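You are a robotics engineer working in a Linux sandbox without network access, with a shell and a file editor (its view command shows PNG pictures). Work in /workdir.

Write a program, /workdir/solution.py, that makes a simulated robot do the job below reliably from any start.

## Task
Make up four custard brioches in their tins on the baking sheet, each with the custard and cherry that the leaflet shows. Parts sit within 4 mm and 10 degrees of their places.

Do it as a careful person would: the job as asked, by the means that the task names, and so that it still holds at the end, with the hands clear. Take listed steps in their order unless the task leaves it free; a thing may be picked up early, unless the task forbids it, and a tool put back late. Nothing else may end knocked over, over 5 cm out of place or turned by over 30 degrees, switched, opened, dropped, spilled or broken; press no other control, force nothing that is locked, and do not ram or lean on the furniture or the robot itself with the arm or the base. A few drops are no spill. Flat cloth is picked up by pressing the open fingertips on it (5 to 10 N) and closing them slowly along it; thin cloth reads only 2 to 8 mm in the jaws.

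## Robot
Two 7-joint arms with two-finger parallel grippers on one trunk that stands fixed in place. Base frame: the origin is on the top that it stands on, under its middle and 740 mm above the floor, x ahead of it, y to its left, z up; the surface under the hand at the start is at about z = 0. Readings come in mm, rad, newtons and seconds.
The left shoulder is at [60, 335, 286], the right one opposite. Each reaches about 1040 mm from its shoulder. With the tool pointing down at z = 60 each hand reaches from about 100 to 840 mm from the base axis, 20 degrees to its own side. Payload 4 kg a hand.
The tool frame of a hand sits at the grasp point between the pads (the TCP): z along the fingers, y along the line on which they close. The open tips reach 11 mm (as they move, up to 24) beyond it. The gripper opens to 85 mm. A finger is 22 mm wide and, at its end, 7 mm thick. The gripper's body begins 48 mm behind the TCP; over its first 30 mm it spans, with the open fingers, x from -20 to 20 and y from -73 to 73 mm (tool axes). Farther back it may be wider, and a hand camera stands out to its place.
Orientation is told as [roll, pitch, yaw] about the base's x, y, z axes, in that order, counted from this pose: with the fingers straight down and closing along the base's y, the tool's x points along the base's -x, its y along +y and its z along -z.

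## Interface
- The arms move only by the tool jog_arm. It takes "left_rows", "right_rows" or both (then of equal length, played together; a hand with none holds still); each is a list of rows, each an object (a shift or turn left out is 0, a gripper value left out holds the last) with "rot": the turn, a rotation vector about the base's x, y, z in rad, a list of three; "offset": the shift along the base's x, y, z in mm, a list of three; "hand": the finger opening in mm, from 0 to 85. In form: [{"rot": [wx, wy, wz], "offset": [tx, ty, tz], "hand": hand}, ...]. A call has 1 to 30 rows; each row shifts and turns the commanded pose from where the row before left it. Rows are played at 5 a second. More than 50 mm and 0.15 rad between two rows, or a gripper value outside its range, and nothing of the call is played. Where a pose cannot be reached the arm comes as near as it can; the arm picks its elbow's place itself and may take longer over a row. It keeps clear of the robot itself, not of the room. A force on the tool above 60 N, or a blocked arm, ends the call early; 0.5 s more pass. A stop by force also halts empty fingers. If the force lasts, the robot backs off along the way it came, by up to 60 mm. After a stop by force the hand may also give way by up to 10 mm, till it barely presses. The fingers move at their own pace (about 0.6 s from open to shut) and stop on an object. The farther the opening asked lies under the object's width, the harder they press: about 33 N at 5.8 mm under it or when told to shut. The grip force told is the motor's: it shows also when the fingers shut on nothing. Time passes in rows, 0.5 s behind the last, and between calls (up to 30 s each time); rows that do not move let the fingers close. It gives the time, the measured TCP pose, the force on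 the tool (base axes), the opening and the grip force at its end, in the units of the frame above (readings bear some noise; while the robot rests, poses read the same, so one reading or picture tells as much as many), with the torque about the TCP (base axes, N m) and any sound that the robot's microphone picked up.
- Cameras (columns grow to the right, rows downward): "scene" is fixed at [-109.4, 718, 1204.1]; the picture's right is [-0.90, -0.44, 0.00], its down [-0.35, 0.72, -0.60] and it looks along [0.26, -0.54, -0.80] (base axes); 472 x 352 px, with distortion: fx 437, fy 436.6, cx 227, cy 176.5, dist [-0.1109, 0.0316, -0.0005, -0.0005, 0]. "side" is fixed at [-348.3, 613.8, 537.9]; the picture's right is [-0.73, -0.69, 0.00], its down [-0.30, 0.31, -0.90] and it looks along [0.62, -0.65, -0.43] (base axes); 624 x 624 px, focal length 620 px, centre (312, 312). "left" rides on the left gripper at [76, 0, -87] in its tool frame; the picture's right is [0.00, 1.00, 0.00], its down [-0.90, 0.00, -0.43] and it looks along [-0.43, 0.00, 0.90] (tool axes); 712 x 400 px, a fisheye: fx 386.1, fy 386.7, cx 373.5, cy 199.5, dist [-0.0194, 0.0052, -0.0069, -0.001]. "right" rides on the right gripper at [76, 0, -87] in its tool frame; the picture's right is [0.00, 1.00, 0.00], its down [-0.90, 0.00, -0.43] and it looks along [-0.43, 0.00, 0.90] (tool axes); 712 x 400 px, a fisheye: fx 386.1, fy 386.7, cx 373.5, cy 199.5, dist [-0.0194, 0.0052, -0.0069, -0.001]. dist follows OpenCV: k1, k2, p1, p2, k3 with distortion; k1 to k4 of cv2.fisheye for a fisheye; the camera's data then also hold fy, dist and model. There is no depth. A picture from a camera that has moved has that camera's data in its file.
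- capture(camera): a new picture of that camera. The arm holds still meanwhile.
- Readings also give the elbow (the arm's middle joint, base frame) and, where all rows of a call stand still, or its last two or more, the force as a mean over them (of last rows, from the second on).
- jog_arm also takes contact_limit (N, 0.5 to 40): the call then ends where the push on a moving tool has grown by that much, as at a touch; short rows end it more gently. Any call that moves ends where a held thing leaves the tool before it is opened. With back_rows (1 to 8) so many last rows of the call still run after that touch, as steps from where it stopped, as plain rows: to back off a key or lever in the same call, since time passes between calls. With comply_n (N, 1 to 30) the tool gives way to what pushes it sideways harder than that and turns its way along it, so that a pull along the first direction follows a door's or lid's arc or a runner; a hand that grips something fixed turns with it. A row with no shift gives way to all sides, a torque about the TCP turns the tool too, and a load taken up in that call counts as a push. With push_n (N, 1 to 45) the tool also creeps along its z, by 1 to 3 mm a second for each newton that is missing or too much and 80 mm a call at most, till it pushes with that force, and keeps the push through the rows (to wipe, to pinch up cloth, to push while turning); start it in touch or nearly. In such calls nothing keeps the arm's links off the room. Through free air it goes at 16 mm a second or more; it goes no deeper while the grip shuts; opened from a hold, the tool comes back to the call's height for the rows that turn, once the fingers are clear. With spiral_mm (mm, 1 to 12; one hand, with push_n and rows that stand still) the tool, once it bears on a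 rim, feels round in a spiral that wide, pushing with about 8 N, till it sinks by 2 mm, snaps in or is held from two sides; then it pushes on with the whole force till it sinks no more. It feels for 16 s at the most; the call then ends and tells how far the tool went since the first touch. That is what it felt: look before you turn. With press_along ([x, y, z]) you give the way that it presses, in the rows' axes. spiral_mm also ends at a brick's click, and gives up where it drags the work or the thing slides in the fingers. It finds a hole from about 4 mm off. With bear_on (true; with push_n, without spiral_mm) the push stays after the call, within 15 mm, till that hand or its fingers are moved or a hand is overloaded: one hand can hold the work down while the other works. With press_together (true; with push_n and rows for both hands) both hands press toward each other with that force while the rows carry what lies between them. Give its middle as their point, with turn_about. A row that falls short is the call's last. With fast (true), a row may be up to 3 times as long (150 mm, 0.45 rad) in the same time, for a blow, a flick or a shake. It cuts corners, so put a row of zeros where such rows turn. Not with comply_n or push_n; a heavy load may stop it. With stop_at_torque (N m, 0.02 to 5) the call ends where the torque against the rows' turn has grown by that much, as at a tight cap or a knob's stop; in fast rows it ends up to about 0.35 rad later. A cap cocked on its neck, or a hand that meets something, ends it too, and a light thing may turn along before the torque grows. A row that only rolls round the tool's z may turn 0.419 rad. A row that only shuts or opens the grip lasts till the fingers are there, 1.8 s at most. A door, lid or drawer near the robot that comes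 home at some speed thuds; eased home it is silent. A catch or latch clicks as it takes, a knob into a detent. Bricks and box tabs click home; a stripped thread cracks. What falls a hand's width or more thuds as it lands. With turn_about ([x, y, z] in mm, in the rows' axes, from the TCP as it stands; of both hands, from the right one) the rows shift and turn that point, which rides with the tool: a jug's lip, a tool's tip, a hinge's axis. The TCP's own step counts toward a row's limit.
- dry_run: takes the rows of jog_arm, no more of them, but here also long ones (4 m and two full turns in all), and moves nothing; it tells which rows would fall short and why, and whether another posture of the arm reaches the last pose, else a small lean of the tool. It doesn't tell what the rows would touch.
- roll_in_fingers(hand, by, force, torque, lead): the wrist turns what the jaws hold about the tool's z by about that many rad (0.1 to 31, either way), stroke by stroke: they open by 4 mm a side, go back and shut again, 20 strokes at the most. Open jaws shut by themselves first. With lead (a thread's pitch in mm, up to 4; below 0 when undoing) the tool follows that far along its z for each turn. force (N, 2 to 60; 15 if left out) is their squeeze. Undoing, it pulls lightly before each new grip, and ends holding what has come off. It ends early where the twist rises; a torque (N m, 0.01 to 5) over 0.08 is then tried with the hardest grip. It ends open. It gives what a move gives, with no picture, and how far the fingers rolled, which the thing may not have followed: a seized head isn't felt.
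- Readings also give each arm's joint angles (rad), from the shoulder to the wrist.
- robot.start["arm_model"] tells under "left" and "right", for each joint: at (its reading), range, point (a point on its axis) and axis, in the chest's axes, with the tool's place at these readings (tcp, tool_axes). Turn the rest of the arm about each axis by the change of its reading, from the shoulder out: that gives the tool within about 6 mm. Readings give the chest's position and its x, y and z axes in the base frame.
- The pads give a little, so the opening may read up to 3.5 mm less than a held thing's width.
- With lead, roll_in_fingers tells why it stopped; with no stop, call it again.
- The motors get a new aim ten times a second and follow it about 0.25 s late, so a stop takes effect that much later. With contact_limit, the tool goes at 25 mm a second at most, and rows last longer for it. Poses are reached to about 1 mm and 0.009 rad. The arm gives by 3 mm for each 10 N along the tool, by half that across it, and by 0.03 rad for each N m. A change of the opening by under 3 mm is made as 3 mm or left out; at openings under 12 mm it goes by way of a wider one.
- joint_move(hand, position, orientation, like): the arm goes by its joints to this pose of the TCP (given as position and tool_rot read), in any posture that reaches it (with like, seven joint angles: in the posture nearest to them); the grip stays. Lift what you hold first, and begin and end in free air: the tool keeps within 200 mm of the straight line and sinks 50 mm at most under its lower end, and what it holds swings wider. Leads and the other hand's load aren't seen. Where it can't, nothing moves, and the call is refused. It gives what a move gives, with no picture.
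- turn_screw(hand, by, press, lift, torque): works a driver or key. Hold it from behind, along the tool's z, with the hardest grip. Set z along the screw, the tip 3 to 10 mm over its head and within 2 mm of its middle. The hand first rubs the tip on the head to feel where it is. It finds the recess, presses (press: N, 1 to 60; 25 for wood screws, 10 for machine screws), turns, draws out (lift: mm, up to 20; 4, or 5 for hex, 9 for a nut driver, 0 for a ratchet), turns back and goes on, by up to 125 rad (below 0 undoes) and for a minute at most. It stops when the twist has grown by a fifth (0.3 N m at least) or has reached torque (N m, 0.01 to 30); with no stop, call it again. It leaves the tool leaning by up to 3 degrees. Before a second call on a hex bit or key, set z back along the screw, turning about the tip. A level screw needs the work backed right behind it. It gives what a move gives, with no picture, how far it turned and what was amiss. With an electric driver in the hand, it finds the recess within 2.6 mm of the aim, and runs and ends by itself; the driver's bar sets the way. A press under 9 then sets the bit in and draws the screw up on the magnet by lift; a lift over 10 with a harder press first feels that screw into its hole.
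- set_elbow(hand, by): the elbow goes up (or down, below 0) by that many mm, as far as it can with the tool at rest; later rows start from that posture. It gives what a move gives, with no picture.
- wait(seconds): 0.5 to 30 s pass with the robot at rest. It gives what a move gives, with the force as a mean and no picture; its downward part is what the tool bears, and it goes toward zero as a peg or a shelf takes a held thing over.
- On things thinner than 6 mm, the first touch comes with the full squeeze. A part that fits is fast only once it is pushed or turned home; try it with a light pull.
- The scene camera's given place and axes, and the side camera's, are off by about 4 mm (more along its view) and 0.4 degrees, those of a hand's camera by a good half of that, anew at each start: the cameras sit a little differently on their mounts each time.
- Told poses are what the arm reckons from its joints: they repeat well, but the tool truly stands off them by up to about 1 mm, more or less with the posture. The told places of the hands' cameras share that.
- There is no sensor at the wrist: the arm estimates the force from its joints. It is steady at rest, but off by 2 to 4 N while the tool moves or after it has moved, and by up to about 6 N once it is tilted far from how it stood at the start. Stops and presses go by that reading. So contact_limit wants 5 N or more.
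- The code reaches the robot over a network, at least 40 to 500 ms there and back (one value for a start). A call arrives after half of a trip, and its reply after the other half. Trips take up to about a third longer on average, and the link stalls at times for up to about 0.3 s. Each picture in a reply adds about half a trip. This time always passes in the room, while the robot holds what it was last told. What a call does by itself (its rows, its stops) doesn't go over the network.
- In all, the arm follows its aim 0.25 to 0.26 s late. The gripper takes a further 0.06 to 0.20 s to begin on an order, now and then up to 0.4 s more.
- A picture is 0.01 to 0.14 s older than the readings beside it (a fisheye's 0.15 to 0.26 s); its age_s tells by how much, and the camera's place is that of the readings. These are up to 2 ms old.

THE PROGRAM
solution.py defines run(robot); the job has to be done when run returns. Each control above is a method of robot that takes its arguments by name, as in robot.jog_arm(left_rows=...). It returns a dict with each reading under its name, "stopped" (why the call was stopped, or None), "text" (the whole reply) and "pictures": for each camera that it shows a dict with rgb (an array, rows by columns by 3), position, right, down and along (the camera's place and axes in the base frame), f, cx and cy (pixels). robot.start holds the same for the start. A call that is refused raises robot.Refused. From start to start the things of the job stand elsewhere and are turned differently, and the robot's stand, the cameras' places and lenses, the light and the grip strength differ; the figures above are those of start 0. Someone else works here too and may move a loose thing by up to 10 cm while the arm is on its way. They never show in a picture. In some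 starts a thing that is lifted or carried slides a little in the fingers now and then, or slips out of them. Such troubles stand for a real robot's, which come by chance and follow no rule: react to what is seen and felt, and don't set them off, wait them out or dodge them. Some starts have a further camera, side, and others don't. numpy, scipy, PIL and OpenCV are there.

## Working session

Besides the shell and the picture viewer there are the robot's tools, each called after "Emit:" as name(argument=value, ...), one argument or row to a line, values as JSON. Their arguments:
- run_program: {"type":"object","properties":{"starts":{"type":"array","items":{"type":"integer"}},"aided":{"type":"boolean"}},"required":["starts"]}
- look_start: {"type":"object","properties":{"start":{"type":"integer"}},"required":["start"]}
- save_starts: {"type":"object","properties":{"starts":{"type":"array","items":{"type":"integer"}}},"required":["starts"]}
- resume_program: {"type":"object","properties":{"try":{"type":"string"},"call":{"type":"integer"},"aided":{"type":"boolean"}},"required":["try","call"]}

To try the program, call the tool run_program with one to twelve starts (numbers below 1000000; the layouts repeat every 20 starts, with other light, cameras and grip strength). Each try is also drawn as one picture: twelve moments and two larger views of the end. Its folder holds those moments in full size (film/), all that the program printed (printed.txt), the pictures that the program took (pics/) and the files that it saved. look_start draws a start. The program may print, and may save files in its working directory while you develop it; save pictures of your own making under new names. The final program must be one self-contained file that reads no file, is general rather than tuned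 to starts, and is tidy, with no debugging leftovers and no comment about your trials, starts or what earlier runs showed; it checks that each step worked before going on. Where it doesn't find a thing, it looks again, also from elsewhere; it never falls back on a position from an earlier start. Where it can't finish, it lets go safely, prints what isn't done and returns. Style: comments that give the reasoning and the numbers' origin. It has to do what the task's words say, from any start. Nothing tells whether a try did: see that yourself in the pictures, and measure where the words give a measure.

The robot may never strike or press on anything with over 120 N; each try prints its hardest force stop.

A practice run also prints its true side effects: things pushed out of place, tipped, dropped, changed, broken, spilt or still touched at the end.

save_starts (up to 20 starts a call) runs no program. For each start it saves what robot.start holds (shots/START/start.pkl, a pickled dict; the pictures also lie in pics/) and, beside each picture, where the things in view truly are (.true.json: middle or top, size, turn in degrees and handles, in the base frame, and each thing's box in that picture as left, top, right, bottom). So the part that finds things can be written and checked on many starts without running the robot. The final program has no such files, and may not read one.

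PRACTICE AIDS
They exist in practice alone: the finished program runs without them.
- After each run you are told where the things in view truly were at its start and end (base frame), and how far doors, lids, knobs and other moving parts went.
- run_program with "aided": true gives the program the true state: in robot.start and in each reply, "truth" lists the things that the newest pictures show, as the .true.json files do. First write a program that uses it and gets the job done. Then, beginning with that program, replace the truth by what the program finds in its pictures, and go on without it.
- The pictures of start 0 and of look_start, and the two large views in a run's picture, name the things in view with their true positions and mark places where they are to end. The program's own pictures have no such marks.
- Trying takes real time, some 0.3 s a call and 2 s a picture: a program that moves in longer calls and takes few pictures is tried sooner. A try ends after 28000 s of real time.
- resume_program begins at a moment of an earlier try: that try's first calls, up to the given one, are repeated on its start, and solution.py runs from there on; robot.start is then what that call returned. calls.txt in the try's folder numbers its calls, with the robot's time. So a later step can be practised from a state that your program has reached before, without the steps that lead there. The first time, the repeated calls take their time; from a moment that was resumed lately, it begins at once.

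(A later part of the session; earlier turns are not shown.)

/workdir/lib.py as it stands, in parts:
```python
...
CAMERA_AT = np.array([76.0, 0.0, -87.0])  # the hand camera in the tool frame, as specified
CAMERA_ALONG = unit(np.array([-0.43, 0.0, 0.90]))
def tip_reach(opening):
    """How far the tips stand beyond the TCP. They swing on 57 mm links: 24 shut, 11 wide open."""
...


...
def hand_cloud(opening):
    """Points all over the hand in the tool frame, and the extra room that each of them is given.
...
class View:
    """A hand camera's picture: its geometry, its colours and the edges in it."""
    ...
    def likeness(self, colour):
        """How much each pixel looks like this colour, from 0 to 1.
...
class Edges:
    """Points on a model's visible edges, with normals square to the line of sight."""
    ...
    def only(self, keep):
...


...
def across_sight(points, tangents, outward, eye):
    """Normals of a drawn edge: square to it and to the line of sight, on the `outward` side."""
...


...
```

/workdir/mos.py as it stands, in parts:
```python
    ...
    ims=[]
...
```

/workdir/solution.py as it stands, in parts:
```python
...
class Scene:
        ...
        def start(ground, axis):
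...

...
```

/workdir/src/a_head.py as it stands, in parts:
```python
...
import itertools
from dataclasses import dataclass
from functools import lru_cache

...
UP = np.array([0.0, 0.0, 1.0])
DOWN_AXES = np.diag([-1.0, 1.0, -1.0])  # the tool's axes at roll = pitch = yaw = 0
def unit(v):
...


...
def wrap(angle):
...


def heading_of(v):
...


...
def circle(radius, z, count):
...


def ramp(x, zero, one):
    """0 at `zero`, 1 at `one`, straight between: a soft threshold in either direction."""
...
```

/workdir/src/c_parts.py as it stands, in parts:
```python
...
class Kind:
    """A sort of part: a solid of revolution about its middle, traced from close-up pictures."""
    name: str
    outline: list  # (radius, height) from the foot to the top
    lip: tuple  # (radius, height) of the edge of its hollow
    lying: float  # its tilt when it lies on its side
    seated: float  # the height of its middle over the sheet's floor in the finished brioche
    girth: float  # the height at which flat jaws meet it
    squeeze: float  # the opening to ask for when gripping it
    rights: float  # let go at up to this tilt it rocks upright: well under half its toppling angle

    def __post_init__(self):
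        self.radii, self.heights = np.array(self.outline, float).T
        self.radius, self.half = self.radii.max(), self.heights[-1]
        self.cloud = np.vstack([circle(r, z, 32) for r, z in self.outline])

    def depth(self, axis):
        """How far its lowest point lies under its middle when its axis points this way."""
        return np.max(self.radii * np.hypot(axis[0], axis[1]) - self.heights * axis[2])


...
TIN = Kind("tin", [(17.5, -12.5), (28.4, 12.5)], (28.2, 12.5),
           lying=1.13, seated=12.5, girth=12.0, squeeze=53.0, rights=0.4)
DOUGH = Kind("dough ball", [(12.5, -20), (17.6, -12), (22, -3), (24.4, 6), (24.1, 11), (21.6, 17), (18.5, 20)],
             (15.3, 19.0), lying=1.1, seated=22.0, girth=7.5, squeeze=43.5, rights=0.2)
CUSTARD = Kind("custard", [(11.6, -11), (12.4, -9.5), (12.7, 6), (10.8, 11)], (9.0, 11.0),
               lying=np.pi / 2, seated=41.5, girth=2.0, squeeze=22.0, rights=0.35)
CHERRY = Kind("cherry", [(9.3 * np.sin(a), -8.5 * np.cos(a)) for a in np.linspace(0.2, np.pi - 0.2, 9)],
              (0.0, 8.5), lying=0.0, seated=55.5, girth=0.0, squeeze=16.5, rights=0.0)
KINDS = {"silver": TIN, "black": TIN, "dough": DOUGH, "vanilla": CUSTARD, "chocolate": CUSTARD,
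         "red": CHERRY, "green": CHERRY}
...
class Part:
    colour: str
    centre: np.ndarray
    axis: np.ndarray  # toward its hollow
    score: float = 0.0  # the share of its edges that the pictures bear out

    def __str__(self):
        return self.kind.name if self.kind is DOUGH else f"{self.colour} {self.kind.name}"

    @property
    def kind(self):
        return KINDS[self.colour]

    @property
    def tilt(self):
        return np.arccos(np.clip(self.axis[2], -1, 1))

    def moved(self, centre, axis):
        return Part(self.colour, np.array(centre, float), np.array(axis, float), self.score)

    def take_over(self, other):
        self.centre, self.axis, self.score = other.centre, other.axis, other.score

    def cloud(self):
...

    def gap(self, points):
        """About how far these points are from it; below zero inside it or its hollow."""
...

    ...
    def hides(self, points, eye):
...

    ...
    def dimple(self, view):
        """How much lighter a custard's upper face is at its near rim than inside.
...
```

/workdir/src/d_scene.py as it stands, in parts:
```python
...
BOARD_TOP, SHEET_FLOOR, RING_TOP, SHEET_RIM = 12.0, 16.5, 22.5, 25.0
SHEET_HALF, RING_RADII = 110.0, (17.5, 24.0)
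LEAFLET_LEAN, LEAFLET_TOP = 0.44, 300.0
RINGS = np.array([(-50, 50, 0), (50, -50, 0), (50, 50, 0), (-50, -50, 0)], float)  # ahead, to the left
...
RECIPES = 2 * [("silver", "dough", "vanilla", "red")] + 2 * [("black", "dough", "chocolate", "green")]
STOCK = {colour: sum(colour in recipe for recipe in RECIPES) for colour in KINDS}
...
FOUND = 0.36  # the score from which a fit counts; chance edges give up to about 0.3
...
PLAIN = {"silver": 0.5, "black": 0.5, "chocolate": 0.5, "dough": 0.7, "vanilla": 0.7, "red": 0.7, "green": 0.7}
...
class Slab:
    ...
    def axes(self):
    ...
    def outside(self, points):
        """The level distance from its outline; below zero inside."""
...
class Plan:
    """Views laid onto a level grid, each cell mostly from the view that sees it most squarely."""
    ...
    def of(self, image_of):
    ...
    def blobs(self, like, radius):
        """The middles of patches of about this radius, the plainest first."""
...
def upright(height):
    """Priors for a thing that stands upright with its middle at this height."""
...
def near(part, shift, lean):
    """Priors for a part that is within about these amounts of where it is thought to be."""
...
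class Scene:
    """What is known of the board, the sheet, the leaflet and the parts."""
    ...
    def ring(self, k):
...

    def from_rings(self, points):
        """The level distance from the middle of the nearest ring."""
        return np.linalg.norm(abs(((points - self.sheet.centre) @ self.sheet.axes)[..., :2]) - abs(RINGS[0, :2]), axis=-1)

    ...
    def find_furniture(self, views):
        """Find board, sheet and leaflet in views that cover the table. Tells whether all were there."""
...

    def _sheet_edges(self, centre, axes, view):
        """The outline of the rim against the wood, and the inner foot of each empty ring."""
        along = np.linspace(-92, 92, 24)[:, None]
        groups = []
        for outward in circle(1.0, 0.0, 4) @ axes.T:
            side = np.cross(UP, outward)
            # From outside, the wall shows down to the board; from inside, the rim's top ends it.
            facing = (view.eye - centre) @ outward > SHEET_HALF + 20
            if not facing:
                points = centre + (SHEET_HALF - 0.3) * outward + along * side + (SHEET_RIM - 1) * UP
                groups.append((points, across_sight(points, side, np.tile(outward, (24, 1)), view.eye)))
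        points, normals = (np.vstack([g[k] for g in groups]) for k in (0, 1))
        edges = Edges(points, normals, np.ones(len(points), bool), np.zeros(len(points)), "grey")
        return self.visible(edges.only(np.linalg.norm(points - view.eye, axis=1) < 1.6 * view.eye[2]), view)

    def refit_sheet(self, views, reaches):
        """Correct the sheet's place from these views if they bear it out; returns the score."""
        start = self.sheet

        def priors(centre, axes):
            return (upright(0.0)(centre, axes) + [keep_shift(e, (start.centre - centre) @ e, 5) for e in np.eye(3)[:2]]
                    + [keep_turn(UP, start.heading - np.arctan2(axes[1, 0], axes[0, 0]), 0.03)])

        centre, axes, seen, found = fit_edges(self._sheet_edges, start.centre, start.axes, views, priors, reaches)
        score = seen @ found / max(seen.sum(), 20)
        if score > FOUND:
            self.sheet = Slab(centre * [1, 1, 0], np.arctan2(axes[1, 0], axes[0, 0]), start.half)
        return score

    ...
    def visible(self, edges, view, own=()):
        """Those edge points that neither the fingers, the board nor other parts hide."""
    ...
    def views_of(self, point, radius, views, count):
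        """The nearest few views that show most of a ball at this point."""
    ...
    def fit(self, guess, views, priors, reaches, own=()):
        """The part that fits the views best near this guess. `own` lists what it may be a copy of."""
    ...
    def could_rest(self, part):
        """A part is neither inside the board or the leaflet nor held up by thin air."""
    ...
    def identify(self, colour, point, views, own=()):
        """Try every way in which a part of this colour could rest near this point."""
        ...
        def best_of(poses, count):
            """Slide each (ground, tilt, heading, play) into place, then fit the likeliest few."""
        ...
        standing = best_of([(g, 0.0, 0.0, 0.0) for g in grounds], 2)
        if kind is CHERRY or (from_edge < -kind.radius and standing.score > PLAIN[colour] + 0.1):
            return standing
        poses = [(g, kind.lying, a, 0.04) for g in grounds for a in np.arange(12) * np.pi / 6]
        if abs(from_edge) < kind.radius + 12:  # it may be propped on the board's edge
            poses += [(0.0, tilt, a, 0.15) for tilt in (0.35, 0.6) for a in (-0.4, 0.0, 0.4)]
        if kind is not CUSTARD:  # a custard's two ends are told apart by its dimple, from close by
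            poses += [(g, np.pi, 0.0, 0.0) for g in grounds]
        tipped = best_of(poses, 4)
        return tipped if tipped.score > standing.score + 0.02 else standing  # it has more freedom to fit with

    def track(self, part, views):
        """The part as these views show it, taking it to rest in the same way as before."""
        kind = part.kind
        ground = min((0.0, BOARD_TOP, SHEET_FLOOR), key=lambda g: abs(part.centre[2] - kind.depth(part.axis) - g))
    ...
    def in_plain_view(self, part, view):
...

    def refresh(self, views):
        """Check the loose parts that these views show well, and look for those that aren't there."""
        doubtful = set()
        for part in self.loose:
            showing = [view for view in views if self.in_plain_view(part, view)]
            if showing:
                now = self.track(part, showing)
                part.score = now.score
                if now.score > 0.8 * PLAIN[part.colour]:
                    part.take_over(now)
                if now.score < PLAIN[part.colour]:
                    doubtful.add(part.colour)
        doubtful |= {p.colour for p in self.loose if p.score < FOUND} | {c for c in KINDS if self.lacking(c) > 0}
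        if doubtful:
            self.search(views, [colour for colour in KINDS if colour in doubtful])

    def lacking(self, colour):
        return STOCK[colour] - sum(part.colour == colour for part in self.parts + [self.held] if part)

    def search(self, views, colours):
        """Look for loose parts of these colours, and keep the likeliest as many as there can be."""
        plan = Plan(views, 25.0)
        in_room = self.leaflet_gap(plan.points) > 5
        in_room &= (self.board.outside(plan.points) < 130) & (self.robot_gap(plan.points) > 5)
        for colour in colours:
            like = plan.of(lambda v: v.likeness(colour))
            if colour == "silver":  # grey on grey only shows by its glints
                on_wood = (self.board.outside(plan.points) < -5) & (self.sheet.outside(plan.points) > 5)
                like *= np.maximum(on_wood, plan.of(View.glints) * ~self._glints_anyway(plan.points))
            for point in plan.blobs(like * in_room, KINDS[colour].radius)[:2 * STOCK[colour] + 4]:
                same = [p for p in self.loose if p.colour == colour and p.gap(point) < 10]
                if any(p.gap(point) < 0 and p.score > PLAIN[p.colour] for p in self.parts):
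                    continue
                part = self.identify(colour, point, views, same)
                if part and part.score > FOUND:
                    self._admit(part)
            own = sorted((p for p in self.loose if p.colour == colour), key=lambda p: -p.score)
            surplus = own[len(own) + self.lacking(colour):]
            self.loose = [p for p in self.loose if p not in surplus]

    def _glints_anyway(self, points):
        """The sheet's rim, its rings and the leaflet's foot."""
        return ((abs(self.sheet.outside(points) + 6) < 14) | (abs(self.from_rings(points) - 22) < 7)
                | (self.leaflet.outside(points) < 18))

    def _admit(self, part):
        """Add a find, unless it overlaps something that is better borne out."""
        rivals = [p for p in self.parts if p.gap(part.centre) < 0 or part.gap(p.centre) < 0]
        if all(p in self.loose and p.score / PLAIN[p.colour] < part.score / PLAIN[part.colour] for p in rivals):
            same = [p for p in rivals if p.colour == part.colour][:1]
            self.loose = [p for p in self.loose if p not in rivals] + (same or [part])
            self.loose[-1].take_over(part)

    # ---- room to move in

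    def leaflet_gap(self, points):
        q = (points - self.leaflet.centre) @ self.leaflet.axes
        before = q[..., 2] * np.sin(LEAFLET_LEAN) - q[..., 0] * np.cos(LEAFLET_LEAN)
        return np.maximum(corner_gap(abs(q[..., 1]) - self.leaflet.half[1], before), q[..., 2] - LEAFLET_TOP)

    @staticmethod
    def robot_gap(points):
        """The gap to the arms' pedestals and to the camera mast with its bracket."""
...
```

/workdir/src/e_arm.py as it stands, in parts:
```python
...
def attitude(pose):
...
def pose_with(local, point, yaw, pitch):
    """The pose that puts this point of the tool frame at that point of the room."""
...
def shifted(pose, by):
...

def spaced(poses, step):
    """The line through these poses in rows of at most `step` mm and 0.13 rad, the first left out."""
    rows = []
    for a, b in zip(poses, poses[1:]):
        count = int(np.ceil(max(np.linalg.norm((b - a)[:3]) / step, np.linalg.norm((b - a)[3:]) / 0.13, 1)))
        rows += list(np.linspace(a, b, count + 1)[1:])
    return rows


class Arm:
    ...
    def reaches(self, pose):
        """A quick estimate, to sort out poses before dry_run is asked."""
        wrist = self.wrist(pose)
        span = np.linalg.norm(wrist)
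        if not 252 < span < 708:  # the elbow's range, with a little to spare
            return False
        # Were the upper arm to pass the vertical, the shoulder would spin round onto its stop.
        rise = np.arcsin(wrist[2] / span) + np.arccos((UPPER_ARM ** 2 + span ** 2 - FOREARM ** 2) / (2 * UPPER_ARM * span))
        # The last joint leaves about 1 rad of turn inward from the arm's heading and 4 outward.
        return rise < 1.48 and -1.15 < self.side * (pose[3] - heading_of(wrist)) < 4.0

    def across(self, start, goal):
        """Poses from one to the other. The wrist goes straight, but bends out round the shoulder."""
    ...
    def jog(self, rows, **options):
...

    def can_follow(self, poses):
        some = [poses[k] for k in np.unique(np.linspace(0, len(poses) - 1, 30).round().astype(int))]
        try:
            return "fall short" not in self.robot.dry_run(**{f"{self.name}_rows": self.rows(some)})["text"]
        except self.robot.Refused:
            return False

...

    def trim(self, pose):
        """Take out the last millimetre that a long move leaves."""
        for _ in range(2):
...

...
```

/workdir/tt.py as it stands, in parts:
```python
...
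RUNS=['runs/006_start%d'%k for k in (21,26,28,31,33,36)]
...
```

```bash
cd /workdir && python3 - <<'EOF'
p='src/a_head.py';s=open(p).read()
s=s.replace("from dataclasses import dataclass\n","from dataclasses import dataclass, replace\n")
open(p,'w').write(s)

p='src/c_parts.py';s=open(p).read()
s=s.replace('''    squeeze: float  # the opening''','''    bite: float  # how far past that the fingertips go; its seat leaves room for no more
    squeeze: float  # the opening''')
s=s.replace("girth=12.0, squeeze","girth=12.0, bite=9.0, squeeze").replace("girth=7.5, squeeze","girth=7.5, bite=4.0, squeeze")
s=s.replace("girth=2.0, squeeze","girth=4.0, bite=3.5, squeeze").replace("girth=0.0, squeeze","girth=0.0, bite=3.5, squeeze")
s=s.replace('''    def take_over(self''','''    def in_frame(self, at, axes):
        return self.moved((self.centre - at) @ axes, self.axis @ axes)

    def out_of_frame(self, at, axes):
        return self.moved(at + axes @ self.centre, axes @ self.axis)

    def take_over(self''')
s=s.replace('''    def moved(self, centre, axis):''','''    @property
    def stands(self):
        """Upright enough to be set into its seat as it is, with the wrist making up the rest."""
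        return self.tilt < 0.26 or self.kind is CHERRY

    def moved(self, centre, axis):''')
s+='''
    def tell_ends(self, views):
        """A custard on end has nearly the same outline either way up, so go by its dimple."""
        if self.kind is CUSTARD and abs(self.axis[2]) > 0.97 and views:
            hollow_up = np.median([self.dimple(view) for view in views]) > 1.07
            self.axis = self.axis * (1 if hollow_up == (self.axis[2] > 0) else -1)
'''
open(p,'w').write(s)

p='src/e_arm.py';s=open(p).read()
a=s.index('    def can_follow');b=s.index('    def trim')
s=s[:a]+'''    def can_follow(self, *legs):
        """Ask the robot, with the 30 rows that it takes spread over these lists of poses."""
        some = [leg[k] for leg in legs
                for k in np.unique(np.linspace(len(leg) - 1, 0, 30 // len(legs)).round().astype(int))]
        try:
            return "fall short" not in self.robot.dry_run(**{f"{self.name}_rows": self.rows(some)})["text"]
        except self.robot.Refused:
            return False

    def follow(self, poses, step=40, opening=None, **options):
        """Go through these poses and come to rest. Tells whether the last one was reached."""
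        ahead, false_alarms = spaced([self.pose, *poses, poses[-1]], step), 0
        while ahead:
            now = ahead[:26]
            rows = self.rows(spaced([self.pose, now[0]], step + 8) + now[1:])[:30]
            if opening is not None:
                rows[0]["hand"] = float(opening)
            stopped = self.jog(rows, **options)
            if stopped:
                now = now[:1 + np.argmin([apart(self.pose, pose, any_turn=True) for pose in now])]
            self.yaw, ahead = now[-1][3], ahead[len(now):]
            if stopped:
                # A grip of a few newtons is now and then taken for none, while the thing is still there.
                false_alarms += 1
                if "left the tool" not in stopped or not self.grips or false_alarms > 5:
                    return False
                ahead = ahead or [poses[-1]]
            elif apart(self.pose, now[-1]) > 12:
                return False
        return True

'''+s[b:]
s=s.replace('''def spaced(poses, step):''','''def apart(a, b, any_turn=False):
    """The distance between two poses, with 0.01 rad counting as 1 mm."""
    yaw = wrap(a[3] - b[3]) if any_turn else a[3] - b[3]
    return np.linalg.norm([*(a - b)[:3], 100 * yaw, 100 * (a[4] - b[4])])


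def spaced(poses, step):''')
s=s.replace('''        # The last joint leaves about 1 rad of turn inward from the arm's heading and 4 outward.
        return rise < 1.48 and -1.15 < self.side * (pose[3] - heading_of(wrist)) < 4.0
''','''        # The last joint leaves about 1 rad of turn inward from the arm's heading and 5 outward.
        return rise < 1.48 and -1.0 < self.side * (pose[3] - heading_of(wrist)) < 5.0

    def strain(self, pose):
        """A cost for being near the ends of the elbow's and the last joint's ranges."""
        wrist = self.wrist(pose)
        twist = self.side * (pose[3] - heading_of(wrist))
        return ramp(abs(np.linalg.norm(wrist) - 480), 160, 230) + 0.06 * (twist - 0.6) ** 2 + ramp(twist, -0.3, -1.0)
''')
open(p,'w').write(s)

p='src/d_scene.py';s=open(p).read()
s=s.replace("110.0, (17.5, 24.0)","110.0, (18.7, 25.0)")
a=s.index('    def _sheet_edges');b=s.index('    def refit_sheet')
s=s[:a]+'''    def _sheet_edges(self, centre, axes, view):
        """The outline of the rim against the wood, and both feet of each empty ring seen from above."""
        along, spokes = np.linspace(-92, 92, 24)[:, None], circle(1.0, 0.0, 24)
        groups = []
        for outward in circle(1.0, 0.0, 4) @ axes.T:
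            side = np.cross(UP, outward)
            # From inside, the rim's top ends the sheet; from outside, its wall would show below that.
            if (view.eye - centre) @ outward < SHEET_HALF + 20:
                points = centre + (SHEET_HALF - 0.3) * outward + along * side + (SHEET_RIM - 1) * UP
                groups.append((points, across_sight(points, side, np.tile(outward, (24, 1)), view.eye), [True] * 24))
        for middle, stack in zip(centre + RINGS @ axes.T, self.stacks):
            if not stack and unit(view.eye - middle)[2] > 0.8:
                for radius in RING_RADII:
                    points = middle + radius * spokes + (SHEET_FLOOR + 1) * UP
                    groups.append((points, across_sight(points, np.cross(UP, spokes), spokes, view.eye), [False] * 24))
        points, normals, outer = (np.concatenate([g[k] for g in groups]) for k in range(3))
        edges = Edges(points, normals, outer, np.zeros(len(points)), "grey", faint=0.08)
        return self.visible(edges.only(np.linalg.norm(points - view.eye, axis=1) < 1.6 * view.eye[2]), view)

'''+s[b:]
s=s.replace('''    def from_rings(self''','''    def place(self, k, colour):
        """A part of this colour as it belongs on ring k."""
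        return Part(colour, self.ring(k) + KINDS[colour].seated * UP, UP)

    def from_rings(self''')
s=s.replace('''        tipped = best_of(poses, 4)
''','''        tipped = best_of(poses, 4)
        if kind is CUSTARD:  # lying, it shows which end is which only by the broader bevel at its dimple
            about = tipped.moved(tipped.centre, -tipped.axis)
            about = self.fit(about, views, near(about, (3, 3, 0.5), 0.04), (2, 1.5, 1.5), own)
            tipped = max(tipped, about, key=lambda part: part.score * self.could_rest(part))
''')
a=s.index('    def refresh(');b=s.index('    def lacking')
s=s[:a]+'''    def refresh(self, views, point, radius):
        """Bring the loose parts around this point up to date: some may have gone, others come."""
        for part in self.loose:
            showing = [view for view in views if self.in_plain_view(part, view)]
            if showing and np.linalg.norm((part.centre - point)[:2]) < radius:
                part.take_over(self.track(part, self.views_of(part.centre, 0, showing, 3) or showing))
        self.loose = [part for part in self.loose if part.score > FOUND]
        self.search(views, point, radius)

'''+s[b:]
a=s.index('    def search(');b=s.index('    def _glints_anyway')
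s=s[:a]+'''    def search(self, views, point, radius):
        """Look for loose parts around this point, and all over the views for those that are lacking."""
        plan = Plan(views, 25.0)
        in_room = self.leaflet_gap(plan.points) > 5
        in_room &= (self.board.outside(plan.points) < 130) & (self.robot_gap(plan.points) > 5)
        for colour, kind in KINDS.items():
            like = plan.of(lambda v: v.likeness(colour))
            if colour == "silver":  # grey on grey only shows by its glints
                on_wood = (self.board.outside(plan.points) < -5) & (self.sheet.outside(plan.points) > 5)
                like *= np.maximum(on_wood, plan.of(View.glints) * ~self._glints_anyway(plan.points))
            spots = plan.blobs(like * in_room, kind.radius)
            if self.lacking(colour) <= 0:
                spots = spots[np.linalg.norm((spots - point)[:, :2], axis=1) < radius]
            for spot in spots[:2 * STOCK[colour] + 4]:
                if not self.explains(spot, colour, views):
                    same = [p for p in self.loose if p.colour == colour and p.gap(spot) < 10]
                    part = self.identify(colour, spot, views, same)
                    if part and part.score > FOUND:
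                        self._admit(part)
            # Of more finds than there can be, the doubtful ones go; the others stay till they are looked at.
            own = sorted((p for p in self.loose if p.colour == colour), key=lambda p: -p.score)
            surplus = [p for p in own[max(len(own) + self.lacking(colour), 0):] if p.score < PLAIN[colour] + 0.1]
            self.loose = [p for p in self.loose if p not in surplus]

    def explains(self, spot, colour, views):
        """Whether a patch of colour at this spot is only a known part, or lies behind one."""
        known = [p for p in self.parts + [self.held] if p and (p.score > PLAIN[p.colour] or p not in self.loose)]
        eyes = [view.eye for view in self.views_of(spot, 0, views, 1)]
        return any(p.gap(spot) < 0 or any(p.colour == colour and p.hides(spot[None], eye)[0] for eye in eyes)
                   for p in known)

'''+s[b:]
s=s.replace('''    # ---- room to move in
''','''    def check_top(self, k, views):
        """Measure the uppermost part on ring k. Tells whether it is there, upright and in its place."""
        part = self.stacks[k][-1]
        place = self.place(k, part.colour)
        views = self.views_of(place.centre, part.kind.radius, views, 3)
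        standing = self.fit(place, views, upright(place.centre[2]), (5, 4, 3, 2, 1.5, 1.5), [part])
        free = self.fit(standing, views, near(standing, (3, 3, 1), 0.2), (3, 2, 1.5, 1.5), [part])
        # The task allows 4 mm and 0.17 rad; what is kept back covers the error of the measurement.
        good = (standing.score > 0.8 * PLAIN[part.colour] and np.linalg.norm(standing.centre - place.centre) < 3.2
                and (free.tilt < 0.14 or part.kind is CHERRY))
        if good:
            part.take_over(standing)
        return good

    # ---- room to move in
''')
open(p,'w').write(s)
EOF
cat > src/f_plan.py <<'EOF'


# ---------------------------------------------------------------------------------------- planning

TRAVEL_FLOOR = 62.0  # nothing of the hand or its load travels lower: 10 over the tallest loose part
MOST_PITCH = 0.95  # beyond this the hand's body comes down on the board


@dataclass
class Stance:
    """An arm's pose at a part that it takes or leaves."""
    arm: Arm
    pose: np.ndarray
    opening: float  # with which the fingers come or go
    load: Part  # the part, in the tool frame
    cost: float


def best_first(stances, examine, patience):
    """Stances, cheapest first. `examine` adds to a cost or rejects; it is run on as few as possible."""
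    queue = [(stance.cost, k, False, stance) for k, stance in enumerate(stances)]
    heapq.heapify(queue)
    while queue:
        _, k, examined, stance = heapq.heappop(queue)
        if examined:
            yield stance
        elif patience > 0:
            patience -= 1
            stance = examine(stance)
            if stance:
                heapq.heappush(queue, (stance.cost, k, True, stance))


def pitch_cost(pitch):
    return (pitch / (0.5 if pitch > 0 else 0.42)) ** 2  # pitched below 0, the camera hangs low


def leaving_pitches(load, seating):
    """The pitches at which a held part may be let go, each with its cost."""
    kind = load.kind
    if kind is CHERRY:
        return [(pitch, pitch_cost(pitch)) for pitch in (0.0, 0.2, 0.4)]
    tilts = [(0.0, 0.0)]
    if not seating:
        # If one turn of the wrist can't stand it up, it is laid on its side in the open, at a high
        # cost. From just past level (1.65 rad) every part still falls onto its side.
        others = (kind.rights / 2, 0.3), (kind.rights, 1.2), (kind.lying, 10.0), (1.65, 11.0)
        tilts += [(sign * tilt, cost) for tilt, cost in others for sign in (-1, 1)]
    elif abs(load.axis[1]) > 0.12:  # it leans toward one pad, which no pitch makes up for
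        return []
    pitches = [(wrap(np.arctan2(load.axis[0], -load.axis[2]) + tilt), cost) for tilt, cost in tilts]
    return [(pitch, cost + pitch_cost(pitch)) for pitch, cost in pitches if abs(pitch) < MOST_PITCH]


class Planner:
    """Finds grips, releases, viewpoints and routes that have room and are within reach."""

    def __init__(self, scene, arms):
        self.scene, self.arms = scene, arms

    @staticmethod
    def bulk(pose, opening, load=None):
        """Points all over the hand and its load, and the extra room that each is given."""
        points, extra = hand_cloud(round(opening))
        if load:
            points, extra = np.vstack([points, load.cloud()]), np.append(extra, np.zeros(len(load.kind.cloud)))
        return pose[:3] + points @ attitude(pose).T, extra

    def room(self, pose, opening, load=None, ignore=()):
        return self.scene.gap(*self.bulk(pose, opening, load), ignore)

    def aloft(self, pose, opening, load=None, room=3.0):
        """The pose raised to where the hand could sink by 10 mm and still have this room, or None."""
        points, extra = self.bulk(pose, opening, load)
        least = max(TRAVEL_FLOOR - np.min(points[:, 2] - extra), 0)
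        ignore = [self.scene.held]
        for rise in least + np.arange(0, 130, 6):
            if self.scene.gap(points + (rise - 10) * UP, extra, ignore) > room:
                return shifted(pose, rise * UP)
        return None

    def route(self, arm, start, goal, opening, load=None):
        """Poses from above the start to above the goal, as low as is safe; None if there is no way."""
        # Where turning on the way would swing the hand into something, it turns over the board's middle.
        middle = [self.scene.board.centre[0], (start[1] + goal[1]) / 2, max(start[2], goal[2])]
        for stations in ([start, goal], [start, np.append(middle, start[3:]), np.append(middle, goal[3:]), goal]):
            poses = []
            for pose in np.vstack([arm.across(a, b) for a, b in zip(stations, stations[1:])]):
                # Start and goal may be tight; away from them more room is asked for, as corners get cut.
                room = np.clip(0.2 * min(apart(pose, start), apart(pose, goal)), 2, 8)
                poses.append(self.aloft(pose, opening, load, room))
                if poses[-1] is None:
                    break
            else:
                poses = np.array(poses)
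                heights = np.pad(poses[:, 2], 1, mode="edge")
                poses[1:-1, 2] = np.max([heights[1:-3], heights[2:-2], heights[3:-1]], axis=0)
                if all(arm.reaches(pose) for pose in poses[1:]):
                    return list(poses)
        return None

    def settle(self, stance, part, rises):
        """The stance, raised by the least of `rises` that frees the fingers, if the way up from it is clear."""
        for rise in rises:
            pose = shifted(stance.pose, rise * UP)
            if all(self.room(pose, o, ignore=[part]) > 1.2 for o in (stance.load.kind.squeeze, stance.opening)):
                column = [shifted(pose, height * UP) for height in (9, 20, 35, 55)]
                room = min(self.room(above, stance.opening) for above in column)
                if room < 3 or not stance.arm.reaches(column[-1]):
                    return None
                return replace(stance, pose=pose, cost=stance.cost + 0.1 * (rise - rises[0]) + (max(10 - room, 0) / 5) ** 2)
        return None

    @staticmethod
    def openings(kind):
        """Open jaws leave 13 mm a side if they can, else 6; each with its cost."""
        return [(min(2 * (kind.radius + spare), 85), cost) for spare, cost in ((13, 0.0), (6, 0.3))]

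    def grips(self, part, place, seating, busy):
        """Ways to take a part, best first, each good for seating it at `place` or else for putting it aside."""
        kind = part.kind
        # A tilted part can only be righted by jaws that close square to its tilt.
        tilted = kind is not CHERRY and np.hypot(*part.axis[:2]) > 0.08
        yaws = heading_of(part.axis) + np.arange(-2, 3) * np.pi if tilted else np.arange(-24, 25) * np.pi / 12
        bites = [(kind.bite, 0.0), (kind.bite / 2, 0.8)] if seating else [
            (kind.bite + 3, 0.0), (kind.bite, 0.2), (kind.bite / 2, 1.0)]
        stances = []
        for yaw, pitch, (bite, shallow) in itertools.product(yaws, np.arange(-6, 7) * 0.15, bites):
            pose = pose_with([0, 0, tip_reach(kind.squeeze) - bite], part.centre + kind.girth * part.axis, yaw, pitch)
            arms = [arm for arm in self.arms if arm.reaches(pose)]
            load = arms and part.in_frame(pose[:3], attitude(pose))
            ahead = [cost for _, cost in leaving_pitches(load, seating)] if arms else []
            for arm, (opening, narrow) in itertools.product(arms, self.openings(kind) if ahead else []):
                # Stay with the arm at work, and near its present turn, unless there is a reason not to.
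                change = 0.03 * abs(yaw - arm.pose[3]) if arm is busy else 0.3
                stances.append(Stance(arm, pose, opening, load,
                                      pitch_cost(pitch) + min(ahead) + arm.strain(pose) + shallow + narrow + change))
        spots = [] if seating else self.spots(part, place)

        def examine(grip):
            grip = self.settle(grip, part, [0.0])
            release = grip and next(self.releases(grip, place if seating else None, spots, part), None)
            foreseen = release and min(cost for _, cost in leaving_pitches(grip.load, seating))
            return release and replace(grip, cost=grip.cost + release.cost - foreseen)

        return best_first(stances, examine, 400)

    def releases(self, grip, place, spots, part=None, first_yaw=0.0):
        """Ways to let go of what this grip holds, best first: at `place` if given, else on one of the spots."""
        arm, load, kind = grip.arm, grip.load, grip.load.kind
        stances = []
        for (pitch, leaning), yaw in itertools.product(leaving_pitches(load, bool(place)),
                                                       first_yaw + np.arange(-12, 13) * np.pi / 6):
            depth = kind.depth(attitude([0, 0, 0, yaw, pitch]) @ load.axis) if kind is not CHERRY else kind.half
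            for centre, remote in [(place.centre, 0.0)] if place else [(s + depth * UP, c) for s, c in spots]:
                pose = pose_with(load.centre, centre, yaw, pitch)
                if arm.reaches(pose):
                    cost = leaning + remote + arm.strain(pose) + 0.1 * abs(yaw - grip.pose[3])
                    stances += [Stance(arm, pose, opening, load, cost + narrow) for opening, narrow in self.openings(kind)]
        # Half a millimetre keeps it from being pressed down; a drop of up to 4 mm does it no harm.
        return best_first(stances, lambda stance: self.settle(stance, part, np.arange(0.5, 4.1, 0.5)), 40)

    def spots(self, part, place):
        """Free spots on the board from which one arm could take this part on to its place, with costs."""
        board, radius = self.scene.board, part.kind.radius
        grid = itertools.product(*(np.arange(55 - half, half - 55, 15) for half in board.half), [BOARD_TOP])
        points = board.centre + np.array(list(grid)) @ board.axes.T
        free = np.min([self.scene.sheet.outside(points)] + [np.linalg.norm((points - p.centre)[:, :2], axis=1) - p.kind.radius
                                                             for p in self.scene.loose if p is not part], axis=0) - radius
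        costs = np.linalg.norm(points - part.centre, axis=1) / 400 + ramp(free, 60, 20)

        def handy(arm, point):
            return 300 < np.linalg.norm(arm.wrist(np.array([*point[:2], 60, 0, 0]))) < 690

        spots = []
        for k in np.argsort(costs):
            if (len(spots) < 10 and free[k] > 20 and all(np.linalg.norm(points[k] - s) > 50 for s, _ in spots)
                    and any(handy(arm, points[k]) and handy(arm, place.centre) for arm in self.arms)):
                spots.append((points[k], costs[k]))
        return spots

    def viewpoints(self, point, distance, aside, busy):
        """Poses that show this point in mid-picture, or from `aside` mm to its side; best first."""
        aim = CAMERA_AT + distance * CAMERA_ALONG + [0, aside, 0]
        stances = []
        for arm, yaw, pitch in itertools.product(self.arms, np.arange(-8, 9) * np.pi / 8, (0.0, 0.2, 0.4, 0.6, 0.8)):
            pose = pose_with(aim, point, yaw, pitch)
            if arm.reaches(pose):
                change = 0.3 * abs(yaw - arm.pose[3]) if arm is busy else 1.0
                stances.append(Stance(arm, pose, 85.0, None, arm.strain(pose) + 2 * abs(pitch - 0.2) + change))

        def examine(stance):
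            pose = self.aloft(stance.pose, stance.opening, room=8.0)
            if pose is None or not stance.arm.reaches(pose):
                return None
            return replace(stance, pose=pose, cost=stance.cost + (pose[2] - stance.pose[2]) / 40)

        return best_first(stances, examine, 40)
EOF
cat > t16.py <<'EOF'
# offline planner test on surveyed scenes
from tt import *
import sys,pickle
from scipy.spatial.transform import Rotation
def scene_of(run):
    f='cache_%s.pkl'%run.split('/')[-1]
    if os.path.exists(f): return pickle.load(open(f,'rb'))
    V=[e['v'] for e in views(run,keep=lambda e:e['tag'].startswith('survey'))]
    S=Scene();S.find_furniture(V);S.search(V,np.zeros(3),1e4);pickle.dump(S,open(f,'wb'));return S
def setpose(R,a,p):
    R[a.name+'_position']=p[:3];R[a.name+'_tool_rot']=Rotation.from_matrix(attitude(p)@DOWN_AXES).as_euler('xyz');a.yaw=p[3]
if __name__=='__main__':
  for run in (sorted(glob.glob('runs/007_start*'))+RUNS)[int(sys.argv[1])::2]:
    S=scene_of(run);R={};arms=[Arm(None,R,n) for n in('left','right')]
    for a in arms: setpose(R,a,a.rest)
    P=Planner(S,arms);busy=arms[0];print(run[-3:],len(S.loose));t0=time.time()
    for layer in range(4):
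        for k in range(4):
            col=RECIPES[k][layer];place=S.place(k,col)
            part=min((p for p in S.loose if p.colour==col),key=lambda p:(not p.stands,np.linalg.norm(p.centre-place.centre)))
            for it in range(4):
                t=time.time();seating=part.stands
                g=next(P.grips(part,place,True,busy),None) if seating else None
                if g is None: seating=False;g=next(P.grips(part,place,False,busy),None)
                if g is None: print('   NO GRIP',part,part.centre.round(),part.axis.round(2));S.loose.remove(part);break
                r=next(P.releases(g,place if seating else None,[] if seating else P.spots(part,place),part))
                if g.arm is not busy: setpose(R,busy,busy.rest);busy=g.arm
                r1=P.route(g.arm,g.arm.pose,g.pose,g.opening);S.loose.remove(part);r2=P.route(g.arm,g.pose,r.pose,part.kind.squeeze,g.load)
                if not seating or g.cost>1.5 or not r1 or not r2: print('   %-17s %s t%3d %s %-5s yaw %5.2f p %5.2f o %d -> %s yaw %5.2f p %5.2f cost %.1f %s %s %.1fs'%(part,part.centre.round().astype(int),np.degrees(part.tilt),'seat' if seating else 'spot',g.arm.name,*g.pose[3:],g.opening,r.pose[:3].round().astype(int),*r.pose[3:],g.cost,r1 and len(r1),r2 and len(r2),time.time()-t))
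                new=g.load.out_of_frame(r.pose[:3],attitude(r.pose));setpose(R,busy,P.aloft(r.pose,r.opening))
                if seating: S.stacks[k].append(place);break
                if new.tilt<.5: new.axis=UP.copy()
                else: new.axis=np.cos(new.kind.lying)*UP+np.sin(new.kind.lying)*unit(new.axis*[1,1,0])
                new.centre[2]=BOARD_TOP+new.kind.depth(new.axis);part=new;S.loose.append(part)
    print('   total %.0fs'%(time.time()-t0))
EOF
python3 -c "import dev"; time (python3 t16.py 0 > o0 2>&1 & python3 t16.py 1 > o1 2>&1; wait); cat o0 o1
```

```text
100 16
   silver tin        [165  40  19] t 24 spot left  yaw -0.05 p  0.15 o 82 -> [297 109  48] yaw  0.00 p  0.38 cost 1.3 8 9 0.4s
   total 9s
102 16
   silver tin        [166 -39  19] t 26 spot right yaw  0.06 p  0.00 o 82 -> [357 109  51] yaw  0.00 p  0.27 cost 1.4 6 12 0.6s
   dough ball        [366 385  21] t 61 spot left  yaw  1.52 p  0.60 o 74 -> [371 284  55] yaw  1.57 p -0.38 cost 3.2 11 15 0.5s
   total 9s
104 16
   silver tin        [485 197  20] t 32 spot left  yaw  0.03 p  0.15 o 82 -> [410 200  48] yaw  0.00 p -0.21 cost 0.8 13 8 0.2s
   chocolate custard [ 287 -563   13] t 90 spot right yaw -1.32 p  0.60 o 51 -> [ 378 -466   45] yaw -1.57 p -0.63 cost 5.6 10 17 0.4s
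   total 13s
107 16
   black tin         [ 168 -165   19] t 31 spot left  yaw  0.03 p -0.15 o 82 -> [353   9  48] yaw  0.00 p  0.20 cost 1.6 27 13 0.9s
   chocolate custard [ 165 -432   11] t  0 spot right yaw  0.00 p  0.45 o 51 -> [ 283 -534   49] yaw -0.52 p  0.27 cost 3.1 11 7 4.7s
   total 18s
114 16
   dough ball        [ 158 -227   21] t 62 spot left  yaw  3.25 p  0.15 o 74 -> [ 347 -326   51] yaw -0.52 p -0.84 cost 6.5 24 45 0.4s
   chocolate custard [148  25  13] t 88 spot right yaw -0.02 p  0.15 o 51 -> [235 194  42] yaw  0.00 p  0.13 cost 11.0 10 8 0.5s
   chocolate custard [236 194  25] t 90 spot right yaw  0.00 p -0.45 o 51 -> [246 188  43] yaw -0.52 p  0.77 cost 4.9 8 14 0.1s
   total 10s
117 16
   black tin         [515 191  21] t 65 spot left  yaw  0.03 p  0.45 o 82 -> [431 192  50] yaw  0.00 p -0.30 cost 3.1 18 12 0.3s
   chocolate custard [ 218 -425   23] t  0 seat right yaw -0.52 p  0.30 o 51 -> [390 -92  86] yaw -0.52 p  0.30 cost 2.3 11 14 7.5s
   total 17s
t21 16
   black tin         [521 238  21] t 64 spot left  yaw -0.08 p  0.30 o 82 -> [438 264  49] yaw  1.05 p -0.43 cost 3.3 16 13 0.3s
   vanilla custard   [ 234 -408   23] t  0 seat right yaw -0.52 p  0.30 o 51 -> [ 385 -148   86] yaw -0.52 p  0.30 cost 2.2 15 12 9.7s
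   chocolate custard [ 286 -584   13] t 90 spot right yaw -1.48 p  0.75 o 51 -> [ 307 -493   49] yaw -2.09 p -0.47 cost 5.3 27 16 0.3s
   total 19s
t28 16
   black tin         [155 -19  21] t 64 spot left  yaw -0.15 p  0.15 o 82 -> [230  59  47] yaw  0.00 p  0.87 cost 5.1 10 11 0.4s
   dough ball        [ 338 -636   21] t 63 spot right yaw -1.62 p  0.60 o 74 -> [389  46  55] yaw -0.52 p -0.40 cost 4.6 26 33 3.2s
   total 14s
t33 16
   dough ball        [ 150 -290   21] t 63 spot right yaw  0.08 p  0.60 o 74 -> [ 380 -314   52] yaw  0.00 p  0.05 cost 13.8 11 9 0.7s
   dough ball        [ 386 -314   33] t 63 spot left  yaw  0.00 p -0.45 o 74 -> [ 390 -308   54] yaw  1.05 p  0.55 cost 3.9 31 14 0.5s
   dough ball        [447 389  21] t 62 spot left  yaw  1.52 p  0.60 o 74 -> [444 297  55] yaw  1.05 p -0.38 cost 3.2 11 14 0.4s
   dough ball        [ 406 -592   21] t 63 spot right yaw -1.56 p  0.60 o 74 -> [ 431 -504   55] yaw -1.57 p -0.41 cost 3.3 12 15 0.4s
   NO GRIP chocolate custard [ 166. -369.   13.] [ 0.99  0.11 -0.01]
   total 8s
101 16
   black tin         [522 236  21] t 63 spot left  yaw -0.09 p  0.30 o 82 -> [438 265  49] yaw  1.05 p -0.41 cost 3.3 16 13 0.4s
   vanilla custard   [ 235 -408   23] t  0 seat right yaw -0.52 p  0.30 o 51 -> [ 385 -148   86] yaw -0.52 p  0.30 cost 2.2 15 12 10.2s
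   chocolate custard [ 286 -584   13] t 90 spot right yaw -1.48 p  0.75 o 51 -> [ 308 -493   49] yaw -2.09 p -0.48 cost 5.4 27 16 0.3s
   total 20s
103 16
   silver tin        [166 113  19] t 27 spot right yaw  0.05 p -0.15 o 82 -> [382 -84  48] yaw  0.00 p  0.12 cost 2.0 26 14 1.6s
   total 10s
105 16
   dough ball        [177 336  32] t  0 seat right yaw -0.79 p  0.30 o 74 -> [282  23  67] yaw -0.52 p  0.30 cost 1.7 32 12 1.0s
   total 10s
109 16
   silver tin        [280 425  19] t 24 spot left  yaw  1.64 p  0.45 o 82 -> [401 351  45] yaw  1.57 p  0.02 cost 1.6 12 10 0.5s
   black tin         [163 103  18] t 23 spot right yaw  0.05 p -0.15 o 82 -> [429 171  48] yaw  0.00 p  0.05 cost 1.5 25 13 0.8s
   dough ball        [ 219 -392   32] t  0 seat right yaw -0.52 p  0.30 o 74 -> [ 298 -103   67] yaw -0.52 p  0.30 cost 1.8 16 12 2.7s
   total 11s
115 16
   silver tin        [394 478  18] t 23 spot left  yaw  1.54 p  0.15 o 82 -> [354 244  48] yaw  1.57 p -0.06 cost 1.2 18 12 0.9s
   dough ball        [528 310  21] t 64 spot left  yaw -0.02 p  0.45 o 74 -> [442 310  53] yaw  1.05 p -0.58 cost 3.7 16 14 0.6s
   dough ball        [ 258 -486   21] t 62 spot right yaw -1.62 p  0.60 o 74 -> [ 375 -278   55] yaw -1.57 p -0.39 cost 3.6 12 19 0.8s
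   total 10s
118 16
   silver tin        [164 393  25] t  0 seat left  yaw  0.52 p  0.45 o 82 -> [249 101  52] yaw  0.52 p  0.45 cost 2.5 11 12 0.2s
   silver tin        [480 368  21] t 64 spot left  yaw  0.13 p  0.60 o 82 -> [396 348  48] yaw  1.57 p -0.33 cost 2.8 14 16 0.5s
   vanilla custard   [116 -16  11] t  0 seat right yaw -3.14 p -0.15 o 51 -> [242  99  85] yaw  0.00 p -0.15 cost 1.8 28 28 0.9s
   chocolate custard [ 350 -441   13] t 89 spot right yaw -1.65 p  0.75 o 51 -> [ 351 -349   49] yaw -1.57 p -0.46 cost 5.5 13 17 0.3s
   total 10s
t26 16
   black tin         [401 281  20] t 65 spot left  yaw  1.52 p  0.60 o 82 -> [398 191  48] yaw  0.52 p -0.34 cost 3.0 12 13 0.5s
   chocolate custard [ 162 -325   13] t 89 spot left  yaw  3.13 p -0.30 o 51 -> [233 -19  42] yaw  0.00 p -0.29 cost 14.0 32 28 0.5s
   chocolate custard [234 -19  25] t 90 spot left  yaw  0.00 p  0.75 o 51 -> [286  -4  49] yaw  0.00 p -0.47 cost 5.1 12 12 0.2s
   total 12s
t31 16
   silver tin        [ 158 -150   21] t 64 spot left  yaw  0.07 p -0.45 o 82 -> [327  59  47] yaw  0.00 p  0.48 cost 3.1 None 19 0.7s
   silver tin        [365 324  19] t 25 spot left  yaw  1.57 p  0.30 o 82 -> [371 163  45] yaw  1.05 p -0.14 cost 1.1 19 11 0.8s
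   black tin         [164   4  18] t 23 spot left  yaw  0.01 p  0.15 o 82 -> [237  59  48] yaw  0.00 p  0.37 cost 1.2 10 7 0.2s
   dough ball        [ 158 -344   21] t 62 spot right yaw  0.01 p  0.60 o 74 -> [229  44  52] yaw  0.00 p  0.04 cost 14.4 13 15 0.5s
   dough ball        [236  44  33] t 63 spot right yaw  0.00 p -0.30 o 74 -> [245  44  52] yaw  0.00 p  0.70 cost 2.9 5 12 0.2s
   total 14s
t36 16
   silver tin        [209 413  25] t  0 seat left  yaw  0.52 p  0.30 o 82 -> [372 -39  52] yaw  0.52 p  0.30 cost 1.5 15 18 0.1s
   dough ball        [509 330  21] t 64 spot left  yaw  3.13 p -0.30 o 74 -> [422 343  52] yaw  2.09 p  0.73 cost 4.0 24 14 0.3s
   total 9s
real	3m16.623s
user	6m8.978s
sys	0m2.521s
```

```bash
cd /workdir && python3 mos.py m0.png 4 0.75 $(for k in 0 1 2 3 4 5 6 7 8 9 10 11; do ls shots/$k/pics/000_scene.png; done) && python3 - <<'EOF'
import json,numpy as np
j=json.load(open('/workdir/start0/pics/000_side.json'));print({k:v for k,v in j.items()})
for u in [(0,320),(385,228),(450,262),(600,340),(200,622)]:
    d=np.array(j['along'])+np.array(j['right'])*(u[0]-312)/620+np.array(j['down'])*(u[1]-312)/620
    p=np.array(j['position']);print(u,(p-d*p[2]/d[2]).round())
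for u in [(600,375),(624,385),(560,355)]:
    d=np.array(j['along'])+np.array(j['right'])*(u[0]-312)/620+np.array(j['down'])*(u[1]-312)/620
    p=np.array(j['position']);print(u,(p-d*(p[2]+740)/d[2]).round())
EOF
```

```text
{'position': [-348.3, 613.8, 537.9], 'right': [-0.7251, -0.6887, 0.0], 'down': [-0.2969, 0.3126, -0.9023], 'along': [0.6214, -0.6542, -0.4311], 'f': 620.2, 'cx': 312.0, 'cy': 312.0, 'age_s': 0.069}
(0, 320) [845. 245.   0.]
(385, 228) [ 655. -741.    0.]
(450, 262) [ 378. -636.    0.]
(600, 340) [ -39. -481.    0.]
(200, 622) [ 20. 386.   0.]
(600, 375) [  274. -1690.  -740.]
(624, 385) [  179. -1679.  -740.]
(560, 355) [  456. -1737.  -740.]
```

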